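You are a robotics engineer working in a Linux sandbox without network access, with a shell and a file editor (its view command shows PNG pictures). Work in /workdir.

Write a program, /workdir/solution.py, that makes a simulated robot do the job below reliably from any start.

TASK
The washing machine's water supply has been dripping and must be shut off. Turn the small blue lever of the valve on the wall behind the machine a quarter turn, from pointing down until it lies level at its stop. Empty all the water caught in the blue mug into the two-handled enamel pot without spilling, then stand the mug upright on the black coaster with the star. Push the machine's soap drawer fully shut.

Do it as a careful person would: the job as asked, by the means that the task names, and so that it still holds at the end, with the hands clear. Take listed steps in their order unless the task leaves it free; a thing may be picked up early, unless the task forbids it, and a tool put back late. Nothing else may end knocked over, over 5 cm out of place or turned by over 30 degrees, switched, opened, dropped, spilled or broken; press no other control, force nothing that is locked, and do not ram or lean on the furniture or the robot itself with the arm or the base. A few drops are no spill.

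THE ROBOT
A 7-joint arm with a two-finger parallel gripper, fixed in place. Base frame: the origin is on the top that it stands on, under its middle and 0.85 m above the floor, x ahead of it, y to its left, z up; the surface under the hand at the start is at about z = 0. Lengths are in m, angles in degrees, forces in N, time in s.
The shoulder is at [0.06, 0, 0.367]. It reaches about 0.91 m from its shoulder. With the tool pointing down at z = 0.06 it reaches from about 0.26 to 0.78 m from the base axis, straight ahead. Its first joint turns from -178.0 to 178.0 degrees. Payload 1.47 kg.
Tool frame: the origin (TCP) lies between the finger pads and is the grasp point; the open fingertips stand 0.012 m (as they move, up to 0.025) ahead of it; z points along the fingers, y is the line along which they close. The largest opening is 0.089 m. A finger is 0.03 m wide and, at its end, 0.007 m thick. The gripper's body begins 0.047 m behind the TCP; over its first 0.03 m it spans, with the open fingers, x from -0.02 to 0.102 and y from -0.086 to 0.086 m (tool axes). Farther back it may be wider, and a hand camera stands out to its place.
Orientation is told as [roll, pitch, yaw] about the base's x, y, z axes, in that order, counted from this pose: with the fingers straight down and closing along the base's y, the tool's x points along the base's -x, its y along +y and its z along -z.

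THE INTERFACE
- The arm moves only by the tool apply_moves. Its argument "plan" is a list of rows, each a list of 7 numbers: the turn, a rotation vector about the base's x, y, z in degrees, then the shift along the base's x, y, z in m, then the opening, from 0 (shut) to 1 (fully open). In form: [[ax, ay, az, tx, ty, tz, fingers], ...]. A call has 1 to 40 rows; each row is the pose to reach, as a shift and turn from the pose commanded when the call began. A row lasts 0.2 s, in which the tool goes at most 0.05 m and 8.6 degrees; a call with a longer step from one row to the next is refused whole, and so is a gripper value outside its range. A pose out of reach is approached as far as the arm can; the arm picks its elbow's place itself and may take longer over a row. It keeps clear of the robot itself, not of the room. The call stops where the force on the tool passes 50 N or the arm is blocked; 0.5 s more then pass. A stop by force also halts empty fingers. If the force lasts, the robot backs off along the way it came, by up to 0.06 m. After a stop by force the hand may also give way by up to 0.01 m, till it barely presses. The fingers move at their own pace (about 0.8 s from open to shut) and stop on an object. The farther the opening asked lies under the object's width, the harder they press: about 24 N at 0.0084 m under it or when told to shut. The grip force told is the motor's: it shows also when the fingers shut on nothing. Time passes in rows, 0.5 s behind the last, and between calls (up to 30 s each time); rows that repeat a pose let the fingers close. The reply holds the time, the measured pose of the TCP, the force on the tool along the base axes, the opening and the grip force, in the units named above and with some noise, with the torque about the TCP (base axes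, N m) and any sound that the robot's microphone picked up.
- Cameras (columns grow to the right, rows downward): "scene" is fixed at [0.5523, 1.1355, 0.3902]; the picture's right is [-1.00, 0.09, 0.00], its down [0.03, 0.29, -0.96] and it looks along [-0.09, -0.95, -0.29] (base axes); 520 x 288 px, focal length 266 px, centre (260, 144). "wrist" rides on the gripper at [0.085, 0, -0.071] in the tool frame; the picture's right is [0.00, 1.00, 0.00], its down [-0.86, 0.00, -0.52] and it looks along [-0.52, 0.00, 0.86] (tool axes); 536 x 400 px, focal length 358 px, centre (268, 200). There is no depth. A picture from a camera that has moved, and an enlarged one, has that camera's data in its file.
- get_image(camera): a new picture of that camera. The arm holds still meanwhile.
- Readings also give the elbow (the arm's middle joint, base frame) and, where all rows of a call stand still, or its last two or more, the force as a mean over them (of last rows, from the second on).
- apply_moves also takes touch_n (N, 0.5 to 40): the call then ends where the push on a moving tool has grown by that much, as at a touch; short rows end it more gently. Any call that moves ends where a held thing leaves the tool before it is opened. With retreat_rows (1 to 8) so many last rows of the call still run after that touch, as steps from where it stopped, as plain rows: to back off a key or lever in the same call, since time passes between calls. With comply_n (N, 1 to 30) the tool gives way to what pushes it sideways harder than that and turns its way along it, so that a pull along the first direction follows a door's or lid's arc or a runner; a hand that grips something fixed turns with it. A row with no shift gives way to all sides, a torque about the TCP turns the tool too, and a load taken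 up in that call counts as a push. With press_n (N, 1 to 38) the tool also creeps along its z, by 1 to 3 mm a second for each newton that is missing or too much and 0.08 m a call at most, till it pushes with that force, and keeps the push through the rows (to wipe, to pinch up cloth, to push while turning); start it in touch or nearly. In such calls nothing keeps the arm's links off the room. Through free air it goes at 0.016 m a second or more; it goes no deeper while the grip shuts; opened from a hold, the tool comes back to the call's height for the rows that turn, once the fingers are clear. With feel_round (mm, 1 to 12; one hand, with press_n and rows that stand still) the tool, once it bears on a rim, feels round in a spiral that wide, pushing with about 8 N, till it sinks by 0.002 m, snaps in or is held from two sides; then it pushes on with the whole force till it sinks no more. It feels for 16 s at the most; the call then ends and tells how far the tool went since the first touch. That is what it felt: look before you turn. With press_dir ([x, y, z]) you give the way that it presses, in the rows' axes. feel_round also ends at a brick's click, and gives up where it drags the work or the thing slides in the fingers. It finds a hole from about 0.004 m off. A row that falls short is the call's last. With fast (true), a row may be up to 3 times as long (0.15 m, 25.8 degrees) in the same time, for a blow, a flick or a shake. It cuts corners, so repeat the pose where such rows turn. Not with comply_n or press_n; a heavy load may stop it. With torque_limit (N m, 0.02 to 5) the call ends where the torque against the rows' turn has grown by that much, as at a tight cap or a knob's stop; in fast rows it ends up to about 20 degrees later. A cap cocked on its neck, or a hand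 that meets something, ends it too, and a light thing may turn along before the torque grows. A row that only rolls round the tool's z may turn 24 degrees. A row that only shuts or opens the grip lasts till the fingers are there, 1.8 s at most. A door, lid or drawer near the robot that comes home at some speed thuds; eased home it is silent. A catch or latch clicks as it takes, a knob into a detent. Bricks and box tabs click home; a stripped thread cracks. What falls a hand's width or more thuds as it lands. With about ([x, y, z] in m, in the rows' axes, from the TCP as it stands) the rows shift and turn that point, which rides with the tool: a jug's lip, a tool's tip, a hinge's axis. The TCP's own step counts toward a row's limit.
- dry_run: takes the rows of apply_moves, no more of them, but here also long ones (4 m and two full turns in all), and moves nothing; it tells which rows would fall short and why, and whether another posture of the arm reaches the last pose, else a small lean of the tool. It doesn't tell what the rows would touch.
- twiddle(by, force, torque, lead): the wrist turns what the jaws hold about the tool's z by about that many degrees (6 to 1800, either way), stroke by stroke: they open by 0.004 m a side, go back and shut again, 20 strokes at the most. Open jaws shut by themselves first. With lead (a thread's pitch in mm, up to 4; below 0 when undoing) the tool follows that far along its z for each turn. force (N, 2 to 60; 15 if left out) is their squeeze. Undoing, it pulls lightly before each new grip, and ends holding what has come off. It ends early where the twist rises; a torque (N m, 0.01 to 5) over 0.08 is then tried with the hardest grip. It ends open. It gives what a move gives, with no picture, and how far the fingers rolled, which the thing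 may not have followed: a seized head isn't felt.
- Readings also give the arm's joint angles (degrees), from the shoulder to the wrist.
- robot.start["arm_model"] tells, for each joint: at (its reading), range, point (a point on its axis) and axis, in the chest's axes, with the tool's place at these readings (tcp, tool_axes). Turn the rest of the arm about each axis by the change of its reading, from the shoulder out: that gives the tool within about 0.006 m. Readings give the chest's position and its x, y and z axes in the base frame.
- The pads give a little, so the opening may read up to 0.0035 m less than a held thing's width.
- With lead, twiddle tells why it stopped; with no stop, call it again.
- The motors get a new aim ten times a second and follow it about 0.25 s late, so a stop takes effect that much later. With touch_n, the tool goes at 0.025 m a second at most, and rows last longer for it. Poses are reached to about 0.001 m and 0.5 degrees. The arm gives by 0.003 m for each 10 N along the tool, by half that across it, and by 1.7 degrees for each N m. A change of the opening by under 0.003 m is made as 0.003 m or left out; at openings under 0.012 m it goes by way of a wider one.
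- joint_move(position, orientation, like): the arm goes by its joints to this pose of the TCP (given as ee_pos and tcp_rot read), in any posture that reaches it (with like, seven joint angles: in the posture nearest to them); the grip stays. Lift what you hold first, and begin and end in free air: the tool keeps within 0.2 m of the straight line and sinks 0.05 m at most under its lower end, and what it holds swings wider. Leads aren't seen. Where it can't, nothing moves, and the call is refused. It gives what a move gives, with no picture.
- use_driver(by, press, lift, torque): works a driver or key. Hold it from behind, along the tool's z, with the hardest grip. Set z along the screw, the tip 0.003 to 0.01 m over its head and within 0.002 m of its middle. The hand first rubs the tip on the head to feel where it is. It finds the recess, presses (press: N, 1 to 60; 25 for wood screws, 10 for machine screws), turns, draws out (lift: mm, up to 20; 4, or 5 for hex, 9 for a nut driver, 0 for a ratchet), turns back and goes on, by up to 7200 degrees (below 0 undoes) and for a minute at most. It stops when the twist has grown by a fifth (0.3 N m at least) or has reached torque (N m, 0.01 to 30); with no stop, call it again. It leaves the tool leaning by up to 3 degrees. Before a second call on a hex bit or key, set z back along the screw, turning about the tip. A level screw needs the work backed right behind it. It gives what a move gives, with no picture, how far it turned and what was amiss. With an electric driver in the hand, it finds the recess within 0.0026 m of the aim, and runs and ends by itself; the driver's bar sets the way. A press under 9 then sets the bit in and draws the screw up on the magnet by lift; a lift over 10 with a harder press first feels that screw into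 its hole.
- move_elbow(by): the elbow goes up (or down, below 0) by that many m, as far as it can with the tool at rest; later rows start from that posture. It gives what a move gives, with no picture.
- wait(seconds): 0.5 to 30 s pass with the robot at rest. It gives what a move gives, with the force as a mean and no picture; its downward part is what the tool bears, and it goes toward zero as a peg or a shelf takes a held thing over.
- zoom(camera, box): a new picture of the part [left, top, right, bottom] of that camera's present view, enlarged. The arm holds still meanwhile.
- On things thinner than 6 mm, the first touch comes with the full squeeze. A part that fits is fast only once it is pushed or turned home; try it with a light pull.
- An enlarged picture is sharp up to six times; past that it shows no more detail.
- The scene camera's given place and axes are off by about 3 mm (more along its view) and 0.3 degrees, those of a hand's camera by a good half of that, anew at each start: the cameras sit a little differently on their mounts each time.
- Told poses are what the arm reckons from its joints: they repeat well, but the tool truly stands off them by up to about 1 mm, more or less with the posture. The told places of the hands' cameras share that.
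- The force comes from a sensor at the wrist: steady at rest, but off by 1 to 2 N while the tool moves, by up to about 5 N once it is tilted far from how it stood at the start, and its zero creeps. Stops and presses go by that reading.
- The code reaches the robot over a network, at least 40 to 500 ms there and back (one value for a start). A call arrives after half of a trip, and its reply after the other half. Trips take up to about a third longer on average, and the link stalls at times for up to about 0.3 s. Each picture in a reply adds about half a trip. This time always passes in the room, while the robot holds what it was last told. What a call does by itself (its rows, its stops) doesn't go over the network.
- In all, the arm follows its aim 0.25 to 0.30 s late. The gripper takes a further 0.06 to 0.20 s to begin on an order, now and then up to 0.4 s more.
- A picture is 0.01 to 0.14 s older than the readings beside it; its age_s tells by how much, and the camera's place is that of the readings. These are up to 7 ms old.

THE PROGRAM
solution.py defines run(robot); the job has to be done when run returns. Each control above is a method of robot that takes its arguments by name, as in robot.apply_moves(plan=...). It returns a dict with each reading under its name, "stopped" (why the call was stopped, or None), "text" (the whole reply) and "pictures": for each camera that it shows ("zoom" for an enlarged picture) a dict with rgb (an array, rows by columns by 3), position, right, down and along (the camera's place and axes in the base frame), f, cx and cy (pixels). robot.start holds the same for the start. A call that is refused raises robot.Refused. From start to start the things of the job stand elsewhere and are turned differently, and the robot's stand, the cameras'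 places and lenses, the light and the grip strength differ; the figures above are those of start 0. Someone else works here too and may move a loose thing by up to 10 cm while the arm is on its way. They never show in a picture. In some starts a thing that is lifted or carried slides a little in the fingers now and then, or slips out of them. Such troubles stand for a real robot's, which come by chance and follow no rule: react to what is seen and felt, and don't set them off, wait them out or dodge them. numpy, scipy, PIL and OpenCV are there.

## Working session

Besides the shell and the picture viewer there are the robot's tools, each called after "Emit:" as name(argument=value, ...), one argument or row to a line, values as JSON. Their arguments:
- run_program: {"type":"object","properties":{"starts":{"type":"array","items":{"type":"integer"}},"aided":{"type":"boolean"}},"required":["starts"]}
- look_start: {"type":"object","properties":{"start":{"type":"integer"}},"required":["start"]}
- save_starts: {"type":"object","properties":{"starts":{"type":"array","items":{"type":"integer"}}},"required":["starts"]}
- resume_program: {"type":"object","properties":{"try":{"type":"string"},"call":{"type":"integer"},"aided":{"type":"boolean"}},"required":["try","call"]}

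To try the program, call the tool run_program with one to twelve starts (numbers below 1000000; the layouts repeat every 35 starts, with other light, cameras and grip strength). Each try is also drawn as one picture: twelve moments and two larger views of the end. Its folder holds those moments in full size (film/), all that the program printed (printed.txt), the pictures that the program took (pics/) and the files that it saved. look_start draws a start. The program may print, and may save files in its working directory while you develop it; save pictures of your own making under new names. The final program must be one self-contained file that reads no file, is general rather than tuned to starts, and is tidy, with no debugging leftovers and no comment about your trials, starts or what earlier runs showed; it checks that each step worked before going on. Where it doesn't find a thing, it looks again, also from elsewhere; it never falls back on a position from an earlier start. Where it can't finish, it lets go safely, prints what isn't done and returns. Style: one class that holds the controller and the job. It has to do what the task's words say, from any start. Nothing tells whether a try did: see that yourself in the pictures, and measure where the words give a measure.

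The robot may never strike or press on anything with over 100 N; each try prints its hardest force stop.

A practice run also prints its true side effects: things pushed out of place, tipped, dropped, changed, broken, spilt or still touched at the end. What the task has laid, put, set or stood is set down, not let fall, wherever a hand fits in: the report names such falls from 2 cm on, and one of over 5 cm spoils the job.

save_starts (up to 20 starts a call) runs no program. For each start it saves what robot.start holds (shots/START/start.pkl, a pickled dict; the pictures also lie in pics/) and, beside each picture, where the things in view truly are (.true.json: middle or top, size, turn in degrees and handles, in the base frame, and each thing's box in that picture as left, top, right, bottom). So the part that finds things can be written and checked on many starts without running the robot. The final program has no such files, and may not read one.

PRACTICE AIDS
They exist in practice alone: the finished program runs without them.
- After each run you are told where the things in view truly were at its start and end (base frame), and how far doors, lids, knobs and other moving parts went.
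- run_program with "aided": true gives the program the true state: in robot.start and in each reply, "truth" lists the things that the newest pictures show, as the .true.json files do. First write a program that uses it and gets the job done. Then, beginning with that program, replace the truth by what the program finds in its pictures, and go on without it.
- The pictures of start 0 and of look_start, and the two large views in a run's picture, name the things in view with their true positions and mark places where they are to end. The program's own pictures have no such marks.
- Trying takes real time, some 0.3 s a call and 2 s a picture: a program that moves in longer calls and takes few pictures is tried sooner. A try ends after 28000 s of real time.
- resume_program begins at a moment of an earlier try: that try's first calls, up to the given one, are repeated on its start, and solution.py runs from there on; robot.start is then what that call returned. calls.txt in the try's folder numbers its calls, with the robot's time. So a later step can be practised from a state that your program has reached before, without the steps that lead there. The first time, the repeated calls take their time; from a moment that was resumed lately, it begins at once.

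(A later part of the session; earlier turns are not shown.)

```bash
cd /workdir && wc -l dev/parts/*.py && cat dev/mk.sh && cat dev/parts/a_head.py dev/parts/b_init.py
```

```text
  115 dev/parts/a2_vision.py
  211 dev/parts/a3_vision.py
  127 dev/parts/a_head.py
   35 dev/parts/b_init.py
  168 dev/parts/c_arm.py
  105 dev/parts/d_move.py
  119 dev/parts/e_see.py
  461 dev/parts/f_job.py
 1341 total
#!/bin/bash
cd /workdir/dev/parts; cat a_head.py a2_vision.py a3_vision.py b_init.py c_arm.py d_move.py e_see.py f_job.py > /workdir/dev/sol_dev.py
if [ "$1" = final ]; then grep -v '#DEV$' /workdir/dev/sol_dev.py | cat -s > /tmp/s.py; python3 - <<'P'
import re
s=open('/workdir/dev/sol_dev.py').read()
s=''.join(l for l in s.splitlines(True) if not l.rstrip().endswith('#DEV'))
s=re.sub(r'\n{4,}','\n\n\n',s); s=re.sub(r'\n{3,}(    \S)',r'\n\n\1',s)
open('/workdir/solution.py','w').write(s)
P
else cp /workdir/dev/sol_dev.py /workdir/solution.py; fi
"""Shut the stop valve, empty the mug into the pot, stand it on the coaster, shut the drawer."""
import contextlib
import warnings

import cv2
import numpy as np
from scipy import ndimage, optimize
from scipy.spatial.transform import Rotation

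X, Y, Z = np.eye(3)
TOOL_AT_REST = np.diag([-1.0, 1.0, -1.0])
CAMERA_IN_TOOL = np.array([[0, -0.856, -0.517, 0.085], [1, 0, 0, 0], [0, -0.517, 0.856, -0.071], [0, 0, 0, 1]])
FULL_OPENING = 0.089

# Sizes of the things, in m. A rim's radius is that of the line where the blue glaze begins.
MUG_R, MUG_H, MUG_RIM, MUG_BORE, MUG_FLOOR = 0.039, 0.095, 0.0377, 0.0335, 0.008
MUG_EAR = np.array([(0.05, 0, 0.08), (0.061, 0, 0.076), (0.069, 0, 0.066), (0.071, 0, 0.053), (0.065, 0, 0.038)])
POT_R, POT_H, POT_RIM, POT_EAR = 0.0945, 0.1, 0.0933, 0.129
COASTER_R, COASTER_H = 0.048, 0.008
TOP_WIDTH, TOP_DEPTH = 0.6, 0.55
LEVER_REACH, LEVER_HEEL, LEVER_WIDTH, LEVER_THICKNESS, LEVER_ROUND = 0.06, 0.011, 0.017, 0.009, 0.003
PANEL_WIDTH, PANEL_THICKNESS, PANEL_DROP = 0.206, 0.017, 0.025   # the drawer's front; its drop below the top
DRAWER_WALLS = (-0.085, -0.046, -0.003, 0.08)                    # across the drawer, from the panel's middle

# The arm as capsules (link, end, end, radius), from the shoulder, with all joints at zero.
ARM_CAPSULES = [
    (0, (0, 0, -0.22), (0, 0, 0), 0.05), (1, (0, 0.085, 0), (0, 0.08, 0.09), 0.05),
    (2, (0, 0, 0.11), (0, 0, 0.21), 0.048), (3, (0.052, 0.025, 0.29), (0.052, -0.07, 0.29), 0.052),
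    (3, (-0.015, -0.065, 0.325), (-0.025, 0, 0.35), 0.05), (4, (-0.025, 0, 0.41), (-0.025, 0, 0.51), 0.043),
    (4, (-0.025, -0.05, 0.565), (-0.025, -0.06, 0.64), 0.04), (5, (-0.03, 0.01, 0.636), (-0.101, 0, 0.62), 0.044),
    (5, (-0.101, 0, 0.67), (-0.101, 0, 0.72), 0.045)]
# The hand as spheres (x, y, z, radius) in the tool frame.
PALM = [(0, 0, -0.082, 0.038), (0, 0.025, -0.12, 0.04), (0, -0.025, -0.12, 0.04), (-0.043, 0, -0.115, 0.021),
        (0.06, 0, -0.105, 0.014), (0.09, 0, -0.08, 0.021)]
OPEN_HAND = np.array(PALM + [(0, s * y, z, r) for s in (-1, 1) for y, z, r in
                             ((0.046, 0, 0.016), (0.052, -0.03, 0.018), (0.068, -0.065, 0.021), (0.055, -0.095, 0.02))])
SHUT_HAND = np.array(PALM + [(0, s * y, z, r) for s in (-1, 1) for y, z, r in
                             ((0.008, -0.015, 0.017), (0.03, -0.05, 0.021), (0.045, -0.085, 0.021))])

FULL_TILT = np.radians(115)
LEVEL = np.radians(88)       # from this angle on the lever counts as level
CARRY_HEIGHT = POT_H + 0.03  # of the mug's foot
STAND_OFF = 0.08             # how far from the mug the hand begins and ends a grasp
AMPLE, LEAST = 0.04, 0.008   # the margin that a motion aims for, and the least that it may have
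HEIGHTS = {"mug": MUG_H, "pot": POT_H, "coaster": COASTER_H}


# ---------------------------------------------------------------------- geometry

def unit(v):
    return v / np.linalg.norm(v, axis=-1, keepdims=True)


def wrap(angle):
    return (angle + np.pi) % (2 * np.pi) - np.pi


def heading(angle):
    """The level direction(s) at these angles from the x axis."""
    return np.stack([np.cos(angle), np.sin(angle), np.zeros_like(angle)], -1)


def yaw_of(frame):
    return np.arctan2(frame[..., 1, 0], frame[..., 0, 0])


def pose(turn=np.zeros(3), shift=np.zeros(3)):
    """4 x 4 pose(s) from rotation vector(s) and shift(s)."""
    turn, shift = np.broadcast_arrays(np.asarray(turn, float), np.asarray(shift, float))
    out = np.zeros(turn.shape[:-1] + (4, 4))
    out[..., :3, :3] = Rotation.from_rotvec(turn.reshape(-1, 3).copy()).as_matrix().reshape(turn.shape + (3,))
    out[..., :3, 3] = shift
    out[..., 3, 3] = 1
    return out


def aimed(place, z, x):
    """Pose(s) at `place` with the z axis along `z` and the x axis as near to `x` as can be."""
    place, z, x = np.broadcast_arrays(place, unit(z), x)
    y = unit(np.cross(z, x))
    out = pose(shift=place)
    out[..., :3, :3] = np.stack([np.cross(y, z), y, z], -1)
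    return out


def turn_between(a, b):
    """The rotation vector(s) that bring the pose(s) a into the orientation of b."""
    m = b[..., :3, :3] @ np.swapaxes(a[..., :3, :3], -1, -2)
    v = np.stack([m[..., 2, 1] - m[..., 1, 2], m[..., 0, 2] - m[..., 2, 0], m[..., 1, 0] - m[..., 0, 1]], -1) / 2
    sine = np.linalg.norm(v, axis=-1, keepdims=True) + 1e-12
    return v / sine * np.arctan2(sine, (np.trace(m, axis1=-2, axis2=-1)[..., None] - 1) / 2)


def blend(a, b, part):
    """The pose(s) that part of the way from a to b."""
    out = pose(turn_between(a, b) * part) @ a
    out[..., :3, 3] = a[..., :3, 3] + (b[..., :3, 3] - a[..., :3, 3]) * part
    return out


def between(a, b, steps):
    return [blend(a, b, (k + 1) / steps) for k in range(steps)]


def carried(frame, points):
    """Points (..., n, 3) given in the frame(s), in the outer frame."""
    return points @ np.swapaxes(frame[..., :3, :3], -1, -2) + frame[..., None, :3, 3]


def circle(radius, height=0.0, count=90):
    return radius * heading(np.arange(count) * 2 * np.pi / count) + height * Z


def box_distance(points, low, high):
    low, high = np.float32(low), np.float32(high)
    out = np.abs(points - (low + high) / 2) - (high - low) / 2
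    x, y, z = out[..., 0], out[..., 1], out[..., 2]
    outside = np.sqrt(np.maximum(x, 0) ** 2 + np.maximum(y, 0) ** 2 + np.maximum(z, 0) ** 2)
    return outside + np.minimum(np.maximum(np.maximum(x, y), z), 0)


def post_distance(points, foot, radius, top):
    side = np.hypot(points[..., 0] - float(foot[0]), points[..., 1] - float(foot[1])) - radius
    above = points[..., 2] - top
    return np.hypot(np.maximum(side, 0), np.maximum(above, 0)) + np.minimum(np.maximum(side, above), 0)


class LaundryJob:
    """The controller and the job. A step that goes wrong raises RuntimeError and is tried again."""

    def __init__(self, robot):
        self.robot = robot
        self.rng = np.random.default_rng(0)
        self.clicked = False
        self.take(robot.start)
        self.build_arm(robot.start["arm_model"], np.array(robot.start["chest position"]))
        self.aim, self.grip = self.tool, 1.0  # what the arm and the fingers were last told
        self.room = None                      # the pose of the washing machine's top
        self.pivot, self.lever = None, 0.0    # the point of the lever's face on its axis, and its angle
        self.foot, self.yaw = {}, {}          # where the loose things were last seen standing, and their handles
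        self.hold = None                      # the tool's pose in the mug's frame, while the mug is held
        self.handle = 0.0                     # the handle's angle in that frame
        self.taken_from = None                # where the held mug stood
        self.pour_draws = None                # the way of pouring that the hold was chosen for
        self.emptied = False
        self.drawer = None                    # the middle of the upper edge of the drawer's face, as last seen open
        self.truth = {}; self.shots = []; self.note_truth(robot.start)  #DEV

    def log(self, *a):  #DEV
        with open("dev.txt", "a") as f: print("%5.0f" % self.state.get("clock", 0), *[x.round(4) if isinstance(x, (np.ndarray, np.floating)) else x for x in a], file=f)  #DEV

    def note_truth(self, reply, tag=None):  #DEV
        import pickle  #DEV
        seen = set()  #DEV
        for t in reply.get("truth", []):  #DEV
            name = t["name"]  #DEV
            if name == "powdered coaster" and (name in seen or (name in self.truth and np.linalg.norm(np.subtract(t["centre"], self.truth[name]["centre"])) > 0.11)): continue  #DEV
            self.truth[name] = t; seen.add(name)  #DEV
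        for cam, p in reply.get("pictures", {}).items():  #DEV
            self.shots.append(dict(tag=tag or "start", cam=cam, truth=dict(self.truth), tool=self.tool.copy(), hold=self.hold, opening=self.state["opening"], room=self.room, foot=dict(self.foot), pic={k: v for k, v in p.items() if k != "rgb"}))  #DEV
        pickle.dump(self.shots, open("shots.pkl", "wb"))  #DEV
```

```bash
cd /workdir && cat dev/parts/c_arm.py dev/parts/d_move.py
```

```text
    # ------------------------------------------------------------------ the arm's model

    def build_arm(self, model, chest):
        axes, points = unit(np.array(model["axis"])), np.array(model["point"]) + chest
        self.limits = np.radians(model["range"])
        self.limits[3] = np.radians([5, 172])
        self.set_joints(axes, points)
        home = self.links(-np.radians(model["at"]))
        tool = pose(shift=np.array(model["tcp"]) + chest)
        tool[:3, :3] = Rotation.from_matrix(np.array(model["tool_axes"]).T).as_matrix()
        self.tool_at_zero = home[6] @ tool
        self.set_joints(np.array([f[:3, :3] @ a for f, a in zip(home, axes)]),
                        np.array([f[:3, :3] @ p + f[:3, 3] for f, p in zip(home, points)]))
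        self.shoulder = self.joint_points[0]
        self.arm_spheres = [[] for _ in range(6)]
        for link, a, b, radius in ARM_CAPSULES:
            count = int(np.linalg.norm(np.subtract(a, b)) / 0.06) + 2
            self.arm_spheres[link] += [(*p, radius) for p in np.linspace(a, b, count) + self.shoulder]
        self.arm_spheres = [np.array(s) for s in self.arm_spheres]

    def set_joints(self, axes, points):
        self.joint_axes, self.joint_points = axes, points
        self.twists = np.zeros((7, 4, 4))
        self.twists[:, :3, :3] = np.cross(np.eye(3), axes[:, None])
        self.twists[:, :3, 3] = np.cross(points, axes)

    def links(self, q):
        """How each link has moved from its place at zero, for posture(s) q."""
        frames = []
        for i, twist in enumerate(self.twists):
            angle = q[..., i, None, None]
            step = np.eye(4) + np.sin(angle) * twist + (1 - np.cos(angle)) * (twist @ twist)
            frames.append(frames[-1] @ step if frames else step)
        return frames

    def tool_of(self, q):
        return self.links(q)[6] @ self.tool_at_zero

    def jacobian(self, q):
        frames = self.links(q)
        tool = frames[6] @ self.tool_at_zero
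        axes = np.stack([f[..., :3, :3] @ a for f, a in zip(frames, self.joint_axes)], -2)
        points = np.stack([f[..., :3, :3] @ p + f[..., :3, 3] for f, p in zip(frames, self.joint_points)], -2)
        columns = np.concatenate([np.cross(axes, tool[..., None, :3, 3] - points), 0.3 * axes], -1)
        return np.swapaxes(columns, -1, -2), tool

    def solve(self, q, goal, rounds):
        """Move posture(s) q to the goal pose(s) with the least joint motion, as the arm does itself.

        Also gives how well each does: below zero where it falls short, small near a singular posture."""
        for done in range(rounds + 1):
            jac, tool = self.jacobian(q)
            error = np.concatenate([goal[..., :3, 3] - tool[..., :3, 3], 0.3 * turn_between(tool, goal)], -1)
            gram = jac @ np.swapaxes(jac, -1, -2)
            if done < rounds:
                step = (np.swapaxes(jac, -1, -2) @ np.linalg.solve(gram + 1e-4 * np.eye(6), error[..., None]))[..., 0]
                q = q + step / np.maximum(1, np.abs(step).max(-1, keepdims=True) / 0.5)
        ease = 60 * np.sqrt(np.abs(np.linalg.det(gram)))
        return q, np.where(np.linalg.norm(error, axis=-1) < 0.002, ease, -1)

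    def postures(self, goals):
        """One posture for each goal pose, from random seeds, and how well it reaches it."""
        seeds = self.rng.uniform(self.limits[:, 0], self.limits[:, 1], (len(goals), 7)) * 0.8
        near = self.rng.random(len(goals)) < 0.4
        seeds[near] = self.q + self.rng.normal(0, 0.5, (near.sum(), 7))
        q, ease = self.solve(seeds, goals, 22)
        middle = self.limits.mean(1)
        return middle + wrap(q - middle), ease

    def margin(self, q, hand, load=None, ignore=()):
        """How far posture(s) q stay from the room, the robot itself and the joints' ends (m, or alike)."""
        frames = self.links(q)
        tool = frames[6] @ self.tool_at_zero
        groups = list(zip(frames, self.arm_spheres)) + [(tool, hand)] + ([] if load is None else [(tool, load)])
        centres = [carried(f, s[..., :3]).astype(np.float32) for f, s in groups]
        radii = [np.broadcast_to(s[..., 3], c.shape[:-1]).astype(np.float32) for (_, s), c in zip(groups, centres)]
        points, size = np.concatenate(centres[2:], -2), np.concatenate(radii[2:], -1)
        room = carried(np.linalg.inv(self.room).astype(np.float32), points)
        free = np.minimum(box_distance(points, (-0.145, -0.135, 0), (0.14, 0.217, 0.1)),
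                          post_distance(points, (-0.11, 0.17), 0.045, 2.0))
        for name, (low, high) in self.boxes().items():
            if name not in ignore:
                distance = box_distance(room, low, high)
                if load is not None and (name == "hose" or name == "machines" and "top" in ignore):
                    distance[..., -load.shape[-2]:] = 1
                free = np.minimum(free, distance)
        for name, foot, radius, top in self.posts():
            if name not in ignore:
                free = np.minimum(free, post_distance(points, foot, radius, top))
        worst = (free - size).min(-1)
        for inner, outer, spare in ((slice(0, 2), slice(4, None), 0.01), (slice(2, 3), slice(5, None), 0.01),
                                    (slice(3, 5), slice(6, None), -0.01)):
            a, b = np.concatenate(centres[inner], -2), np.concatenate(centres[outer], -2)
            gap = (a * a).sum(-1)[..., None] + (b * b).sum(-1)[..., None, :] - 2 * a @ np.swapaxes(b, -1, -2)
            gap = np.sqrt(np.maximum(gap, 0)) - np.concatenate(radii[outer], -1)[..., None, :]
            worst = np.minimum(worst, (gap.min(-1) - np.concatenate(radii[inner], -1)).min(-1) - spare)
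        return np.minimum(worst, 0.13 * np.minimum(q - self.limits[:, 0], self.limits[:, 1] - q).min(-1))

    def boxes(self):
        """What the arm keeps out of, in the room's frame: x along the wall, y out of it, the top's middle at 0."""
        back, front = -TOP_DEPTH / 2, TOP_DEPTH / 2
        boxes = {"machines": ((-2, -2, -1), (2, front, 0)),
                 "knobs and door": ((-2, -2, -1), (2, front + 0.06, -0.15)),
                 "wall": ((-2, -2, -1), (2, back - 0.02, 2)),
                 "plugs": ((-2, -2, 0.2), (2, back + 0.005, 0.3)),
                 "shelf": ((-2, -2, 0.515), (2, back + 0.215, 2)),
                 "brackets": ((-2, -2, 0.44), (2, back + 0.13, 2)),
                 "drawer": ((-TOP_WIDTH / 2, 0, -0.15), (TOP_WIDTH / 2, front + 0.15, -0.015))}
        if "pot" not in self.foot or ("mug" not in self.foot and self.hold is None):
            boxes["things not yet seen"] = ((-TOP_WIDTH / 2, back, 0), (TOP_WIDTH / 2, front, POT_H))
        if self.pivot is None:
            boxes["valve not yet seen"] = ((-2, -2, 0), (2, back + 0.04, 2))
        else:
            x, y, z = self.to_room(self.pivot)
            drop = LEVER_REACH * np.cos(self.lever) + LEVER_WIDTH
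            boxes["valve"] = ((x - 0.025, -2, z - drop), (x + LEVER_REACH, y + 0.002, z + 0.025))
            boxes["hose"] = ((x - 0.03, -2, 0), (x + 0.03, y - 0.015, z))
        return boxes

    def posts(self):
        """The loose things that stand up, as upright cylinders: name, foot, radius, top."""
        posts = []
        for name, radius, ears, ear in (("pot", POT_R, (-0.112, 0.112), 0.035), ("mug", MUG_R, (0.05, 0.068), 0.01)):
            if name in self.foot:
                foot, top = self.foot[name], self.foot[name][2] + HEIGHTS[name]
                if self.yaw.get(name) is None:
                    posts.append((name, foot, ears[1] + ear, top))
                else:
                    posts.append((name, foot, radius, top))
                    posts += [(name, foot + s * heading(self.yaw[name]), ear, top - 0.007) for s in ears]
        return posts

    def to_room(self, point):
        return (point - self.room[:3, 3]) @ self.room[:3, :3]

    def rehearse(self, q, score, path, hand, load=None, ignore=()):
        """Follow the poses of `path` from postures q; gives the last postures and the least margins."""
        q, score = q.copy(), np.minimum(score, AMPLE)
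        for goal in path:
            live = np.flatnonzero(score > 0)
            if len(live):
                goal = np.broadcast_to(goal, (len(q), 4, 4))[live]
                q[live], ease = self.solve(q[live], goal, 3)
                held = load if load is None or load.ndim == 2 else load[live]
                score[live] = np.minimum(score[live], np.minimum(ease, self.margin(q[live], hand, held, ignore)))
        return q, score

    def route(self, goal, hand, load=None):
        """A clear way by the joints from the present posture to `goal`, or None."""
        part = np.linspace(0, 1, int(np.clip(np.abs(goal - self.q).max() / 0.09, 8, 50)))
        line = self.q + part[:, None] * (goal - self.q)
        bends = np.sin(np.pi * part[:, None] * np.arange(1, 4)) / np.arange(1, 4)
        ends = self.margin(line[[0, -1]], hand, load)
        wanted = np.minimum(AMPLE, np.minimum(ends[0] - 0.002 + 0.12 * part, ends[1] - 0.002 + 0.12 * (1 - part)))
        shapes, best = np.zeros((1, 3, 7)), None
        for attempt in range(12):
            ways = line + bends @ shapes
            lack = np.maximum(wanted - self.margin(ways, hand, load), 0)
            cost = lack.max(1) + 2 * lack.mean(1) + 0.003 * (shapes ** 2).sum((1, 2))
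            order = np.argsort(cost)
            best = ways[order[0]], lack[order[0]].max()
            if best[1] < 0.003 and attempt != 1:
                break
            parents = shapes[order[self.rng.integers(0, min(6, len(order)), 90)]]
            spread = self.rng.uniform(0.05, 0.7 if attempt < 2 else 0.3, (90, 1, 1))
            shapes = np.concatenate([shapes[order[:3]], parents + spread * self.rng.normal(size=(90, 3, 7))])
        return best[0] if best[1] < 0.012 else None

    # ------------------------------------------------------------------ moving

    def take(self, reply):
        self.state = reply
        self.q = np.radians(reply["joint angles"])
        self.tool = pose(shift=reply["ee_pos"])
        self.tool[:3, :3] = Rotation.from_euler("xyz", reply["tcp_rot"], degrees=True).as_matrix() @ TOOL_AT_REST
        self.clicked |= "click" in reply.get("text", "").partition("heard:")[2]
        if "heard:" in reply.get("text", ""): self.log([l for l in reply["text"].split("\n") if "heard:" in l])  #DEV
        if reply.get("stopped"): self.log("STOP", reply["stopped"], reply["wrist_force"], reply["opening"])  #DEV
        return reply

    def force(self):
        return np.array(self.take(self.robot.wait(seconds=0.5))["wrist_force"])

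        if opening != self.grip:
            self.grip = opening
            self.take(self.robot.apply_moves(plan=[[0.0] * 6 + [opening]] * 2))

    def hand(self):
        return OPEN_HAND if self.grip > 0.3 else SHUT_HAND

    def load(self):
        return None if self.hold is None else self.mug_spheres(self.hold, self.handle)

    def glide(self, path, speed=0.1, spin=22.0, **options):
        """Lead the tool through these poses, easing in and out; tells whether it got to the end."""
        knots = [self.aim] + list(path)
        spans = np.array([max(np.linalg.norm(b[:3, 3] - a[:3, 3]) / speed,
                              np.degrees(np.linalg.norm(turn_between(a, b))) / spin, 1e-6)
                          for a, b in zip(knots, knots[1:])])
        times = np.r_[0, np.cumsum(spans)]
        steps = int(np.ceil(times[-1] / 0.2)) + 4
        for call in np.array_split(np.arange(steps), int(np.ceil(steps / 40))):
            pace = np.minimum(4, np.minimum(call - call[0], call[-1] - call) + 1.0)
            rows = []
            for moment in times[-1] * (call[0] + len(call) * np.cumsum(pace) / pace.sum()) / steps:
                k = min(np.searchsorted(times, moment, "right") - 1, len(spans) - 1)
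                goal = blend(knots[k], knots[k + 1], (moment - times[k]) / spans[k])
                rows.append([*np.degrees(turn_between(self.aim, goal)), *(goal - self.aim)[:3, 3], self.grip])
            stopped = self.take(self.robot.apply_moves(plan=np.array(rows).tolist(), **options))["stopped"]
            self.aim = self.tool if stopped else goal
            self.check_grip()
            if stopped:
                return False
        if np.linalg.norm((self.aim - self.tool)[:3, 3]) > 0.002: self.log("lag", (self.aim - self.tool)[:3, 3], self.state["wrist_force"])  #DEV
        return True

    def hop(self, q):
        goal = self.tool_of(q)
        with warnings.catch_warnings():
            warnings.simplefilter("ignore")
            angles = Rotation.from_matrix(goal[:3, :3] @ TOOL_AT_REST).as_euler("xyz", degrees=True)
        try:
            self.take(self.robot.joint_move(position=goal[:3, 3].tolist(), orientation=angles.tolist(),
                                            like=np.degrees(q).tolist()))
        except self.robot.Refused as refusal:
            self.log("hop refused", refusal, np.degrees(self.q).round(), np.degrees(q).round())  #DEV
            return False
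        self.aim = self.tool
        self.check_grip()
        if self.state["stopped"] or np.abs(self.q - q).max() > 0.1: self.log("hop off", self.state["stopped"], np.degrees(self.q).round(), np.degrees(q).round())  #DEV
        return not self.state["stopped"] and np.abs(self.q - q).max() < 0.35

    def travel(self, goal):
        """Go by the joints to this posture; tells whether the arm got there."""
        for _ in range(3):
            way = self.route(goal, self.hand(), self.load())
            if way is None:
                return False
            at = 0
            while at < len(way) - 1:
                to = at + 1
                while to < len(way) - 1 and self.is_short_cut(way[at:to + 2]):
                    to += 1
                if not self.hop(way[to]):
                    break
                at = to
            else:
                return True
        return False

    def is_short_cut(self, way):
        """Whether one straight joint move stays close to this stretch of a way."""
        straight = np.linspace(way[0], way[-1], len(way))
        tips = self.tool_of(way)[:, :3, 3]
        return (np.abs(straight - way).max() < 0.02 and np.abs(way[-1] - way[0]).max() < 1.0
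                and np.abs(tips - np.linspace(tips[0], tips[-1], len(way))).max() < 0.03)

    def clear_postures(self, goals):
        """A posture for each goal pose of the tool, and its margin."""
        q, ease = self.postures(goals)
        return q, np.minimum(np.minimum(ease, AMPLE), self.margin(q, self.hand(), self.load()))

    def go_to_best(self, q, score, cost=0.0):
        """Travel to the best of the postures q that can be got to; gives its index, or None."""
        worth = score - cost - 0.002 * np.linalg.norm(q - self.q, axis=1)
        for i in [i for i in np.argsort(-worth) if score[i] > LEAST][:12]:
            if self.travel(q[i]):
                self.log("at", "margin %.3f" % score[i], "of", (score > LEAST).sum(), np.degrees(self.q).round())  #DEV
                return i
        self.log("no way", (score > LEAST).sum())  #DEV
        return None
```

```bash
cd /workdir && cat dev/parts/e_see.py
```

```text
    # ------------------------------------------------------------------ looking

    def picture(self, past_mug=True):
        """A new picture of the hand's camera, without the fingers and the held mug if it is to look past them."""
        reply = self.robot.get_image(camera="wrist")
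        import sys; self.note_truth(reply, "/".join(sys._getframe(k).f_code.co_name for k in (2, 1)))  #DEV
        hidden = fingers(self.tool, self.state["opening"])
        if self.hold is not None:
            hidden.append(mug_outline(self.held_frame()))
        return develop(reply["pictures"]["wrist"], hidden if past_mug else ())

    def scene_picture(self, target, size):
        """The fixed camera's enlarged picture of what lies within `size` of the target."""
        scene = self.robot.start["pictures"]["scene"]
        whole = np.array(scene["rgb"].shape[1::-1])
        half = min(size * scene["f"] / np.linalg.norm(target - scene["position"]) / whole[0], 0.5) * whole
        middle = np.clip(project(scene, target), half, whole - half)
        reply = self.robot.zoom(camera="scene", box=[int(v) for v in np.r_[middle - half, middle + half]])
        self.note_truth(reply, "zoom")  #DEV
        return develop(reply["pictures"]["zoom"])

    def look_at(self, target, side, distance, spread=0.15, count=700):
        """A picture from about `distance` toward `side` of the target; None if the arm can't get there.

        With the mug in the hand the side is free: the mug stays upright and the camera looks past it."""
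        distances = distance * self.rng.uniform(0.92, 1.1 if self.hold is None else 1.8, (count, 1))
        if self.hold is None:
            away = unit(unit(side) + spread * self.rng.uniform(-1, 1, (count, 3)))
            cameras = aimed(target, -away, self.rng.normal(size=(count, 3))) @ pose(X * np.radians(-4))
        else:
            cameras = pose(Z * self.rng.uniform(-np.pi, np.pi, (count, 1))) @ self.hold @ CAMERA_IN_TOOL
            sights = unit(self.rng.choice([-0.47, 0.47], (count, 1)) * X - 0.25 * Y + Z)
            away = -(cameras[:, :3, :3] @ sights[..., None])[..., 0]
        cameras[:, :3, 3] = target + distances * away
        lines = target + np.linspace(0, 0.3, 16)[:, None] * away[:, None]
        cost = 0.03 * distances[:, 0]
        for _, foot, radius, top in self.posts():
            if np.linalg.norm((foot - target)[:2]) > radius:
                cost = cost + 0.4 * np.maximum(0.05 - post_distance(lines, foot, radius, top).min(1), 0)
        goals = cameras @ np.linalg.inv(CAMERA_IN_TOOL)
        if self.hold is None:
            arrived = self.go_to_best(*self.clear_postures(goals), cost)
        else:
            arrived = self.bring_mug(goals @ np.linalg.inv(self.hold), cost)
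        return None if arrived is None else self.picture()

    def overviews(self):
        """Pictures of the machine's top from one place after the other."""
        for x, y in [(0, 0), (0.15, 0.13), (0.15, -0.13), (-0.15, -0.13), (-0.15, 0.13)] * 2:
            target = (self.room @ (x, y, 0, 1))[:3]
            picture = self.look_at(target, Z + (0.25 - 2 * y) * self.room[:3, 1] - x * self.room[:3, 0], 0.47, 0.25)
            if picture is not None:
                yield picture

    def notice(self, picture, wanted=None):
        """Take note of the loose things in a picture; gives their names.

        A thing keeps its earlier place unless it is the `wanted` one or has been moved."""
        found = {"coaster": find_coaster(picture, self.room),
                 "pot": find_vessel(picture, self.room, POT_RIM, POT_H, self.foot.get("pot"))}
        if self.hold is None:
            found["mug"] = foot = find_vessel(picture, self.room, MUG_RIM, MUG_H + COASTER_H / 2)
            if foot is not None:
                coaster = self.foot.get("coaster") if found["coaster"] is None else found["coaster"]
                raised = coaster is not None and np.linalg.norm(coaster - foot) < COASTER_R
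                sight = foot + (MUG_H + COASTER_H / 2) * Z - picture["position"]
                found["mug"] = foot + (raised - 0.5) * COASTER_H * sight / sight[2] + COASTER_H / 2 * Z
        found = {name: foot for name, foot in found.items() if foot is not None}
        for name, foot in found.items():
            moved = name not in self.foot or np.linalg.norm(foot - self.foot[name]) > 0.014
            if moved and name in self.foot: self.log("MOVED", name, self.foot[name], foot)  #DEV
            if moved or name == wanted:
                self.foot[name] = foot
            if name != "coaster":
                yaw = (find_mug_handle if name == "mug" else find_pot_handles)(picture, foot)
                if moved or yaw is not None and (name == wanted or self.yaw.get(name) is None):
                    self.yaw[name] = yaw
        self.log("notice", len(self.shots) - 1, wanted, *[x for n, f in found.items() for x in (n, f, None if self.yaw.get(n) is None else round(np.degrees(self.yaw[n])))])  #DEV
        return found

    def locate(self, name):
        """Look closely at a loose thing where it was last seen; if it isn't there, search the top for it."""
        overviews, seen = self.overviews(), name in self.foot
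        for _ in range(14):
            if seen:
                place = self.foot[name]
                picture = self.look_at(place + HEIGHTS[name] * Z, Z + 0.1 * self.room[:3, 1],
                                       0.33 if name == "pot" else 0.26, 0.3)
                seen = picture is not None and name in self.notice(picture, name if self.hold is None else None)
                if (seen and np.linalg.norm(self.foot[name] - place) < 0.04
                        and (name == "coaster" or self.yaw[name] is not None)):
                    return
            else:
                picture = next(overviews, None)
                seen = picture is not None and name in self.notice(picture)
        raise RuntimeError(f"the {name} is not to be seen standing on the machine")

    def survey(self):
        """Find the machine's top and what stands on it."""
        start = self.robot.start["pictures"]
        pictures = [develop(start["scene"]), develop(start["wrist"], fingers(self.tool, self.state["opening"]))]
        if self.room is None:
            eye = pictures[0]["position"]
            self.room = find_top(pictures, eye)
            if self.room is None:
                self.room = find_top([self.scene_picture(0.3 * X, 1.0), self.picture()], eye)
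            if self.room is None:
                raise RuntimeError("the washing machine is not to be seen")
            self.notice(pictures[1])
            for picture in self.overviews():
                self.notice(picture)
                pictures.append(picture)
                if len(self.foot) == len(HEIGHTS):
                    break
            closer = find_top(pictures, eye, self.room[:3, 3])
            self.log("room", self.room[:3, 3], np.degrees(yaw_of(self.room)), None if closer is None else (closer[:3, 3].round(4), np.degrees(yaw_of(closer))))  #DEV
            self.room = self.room if closer is None else closer
        return True
```

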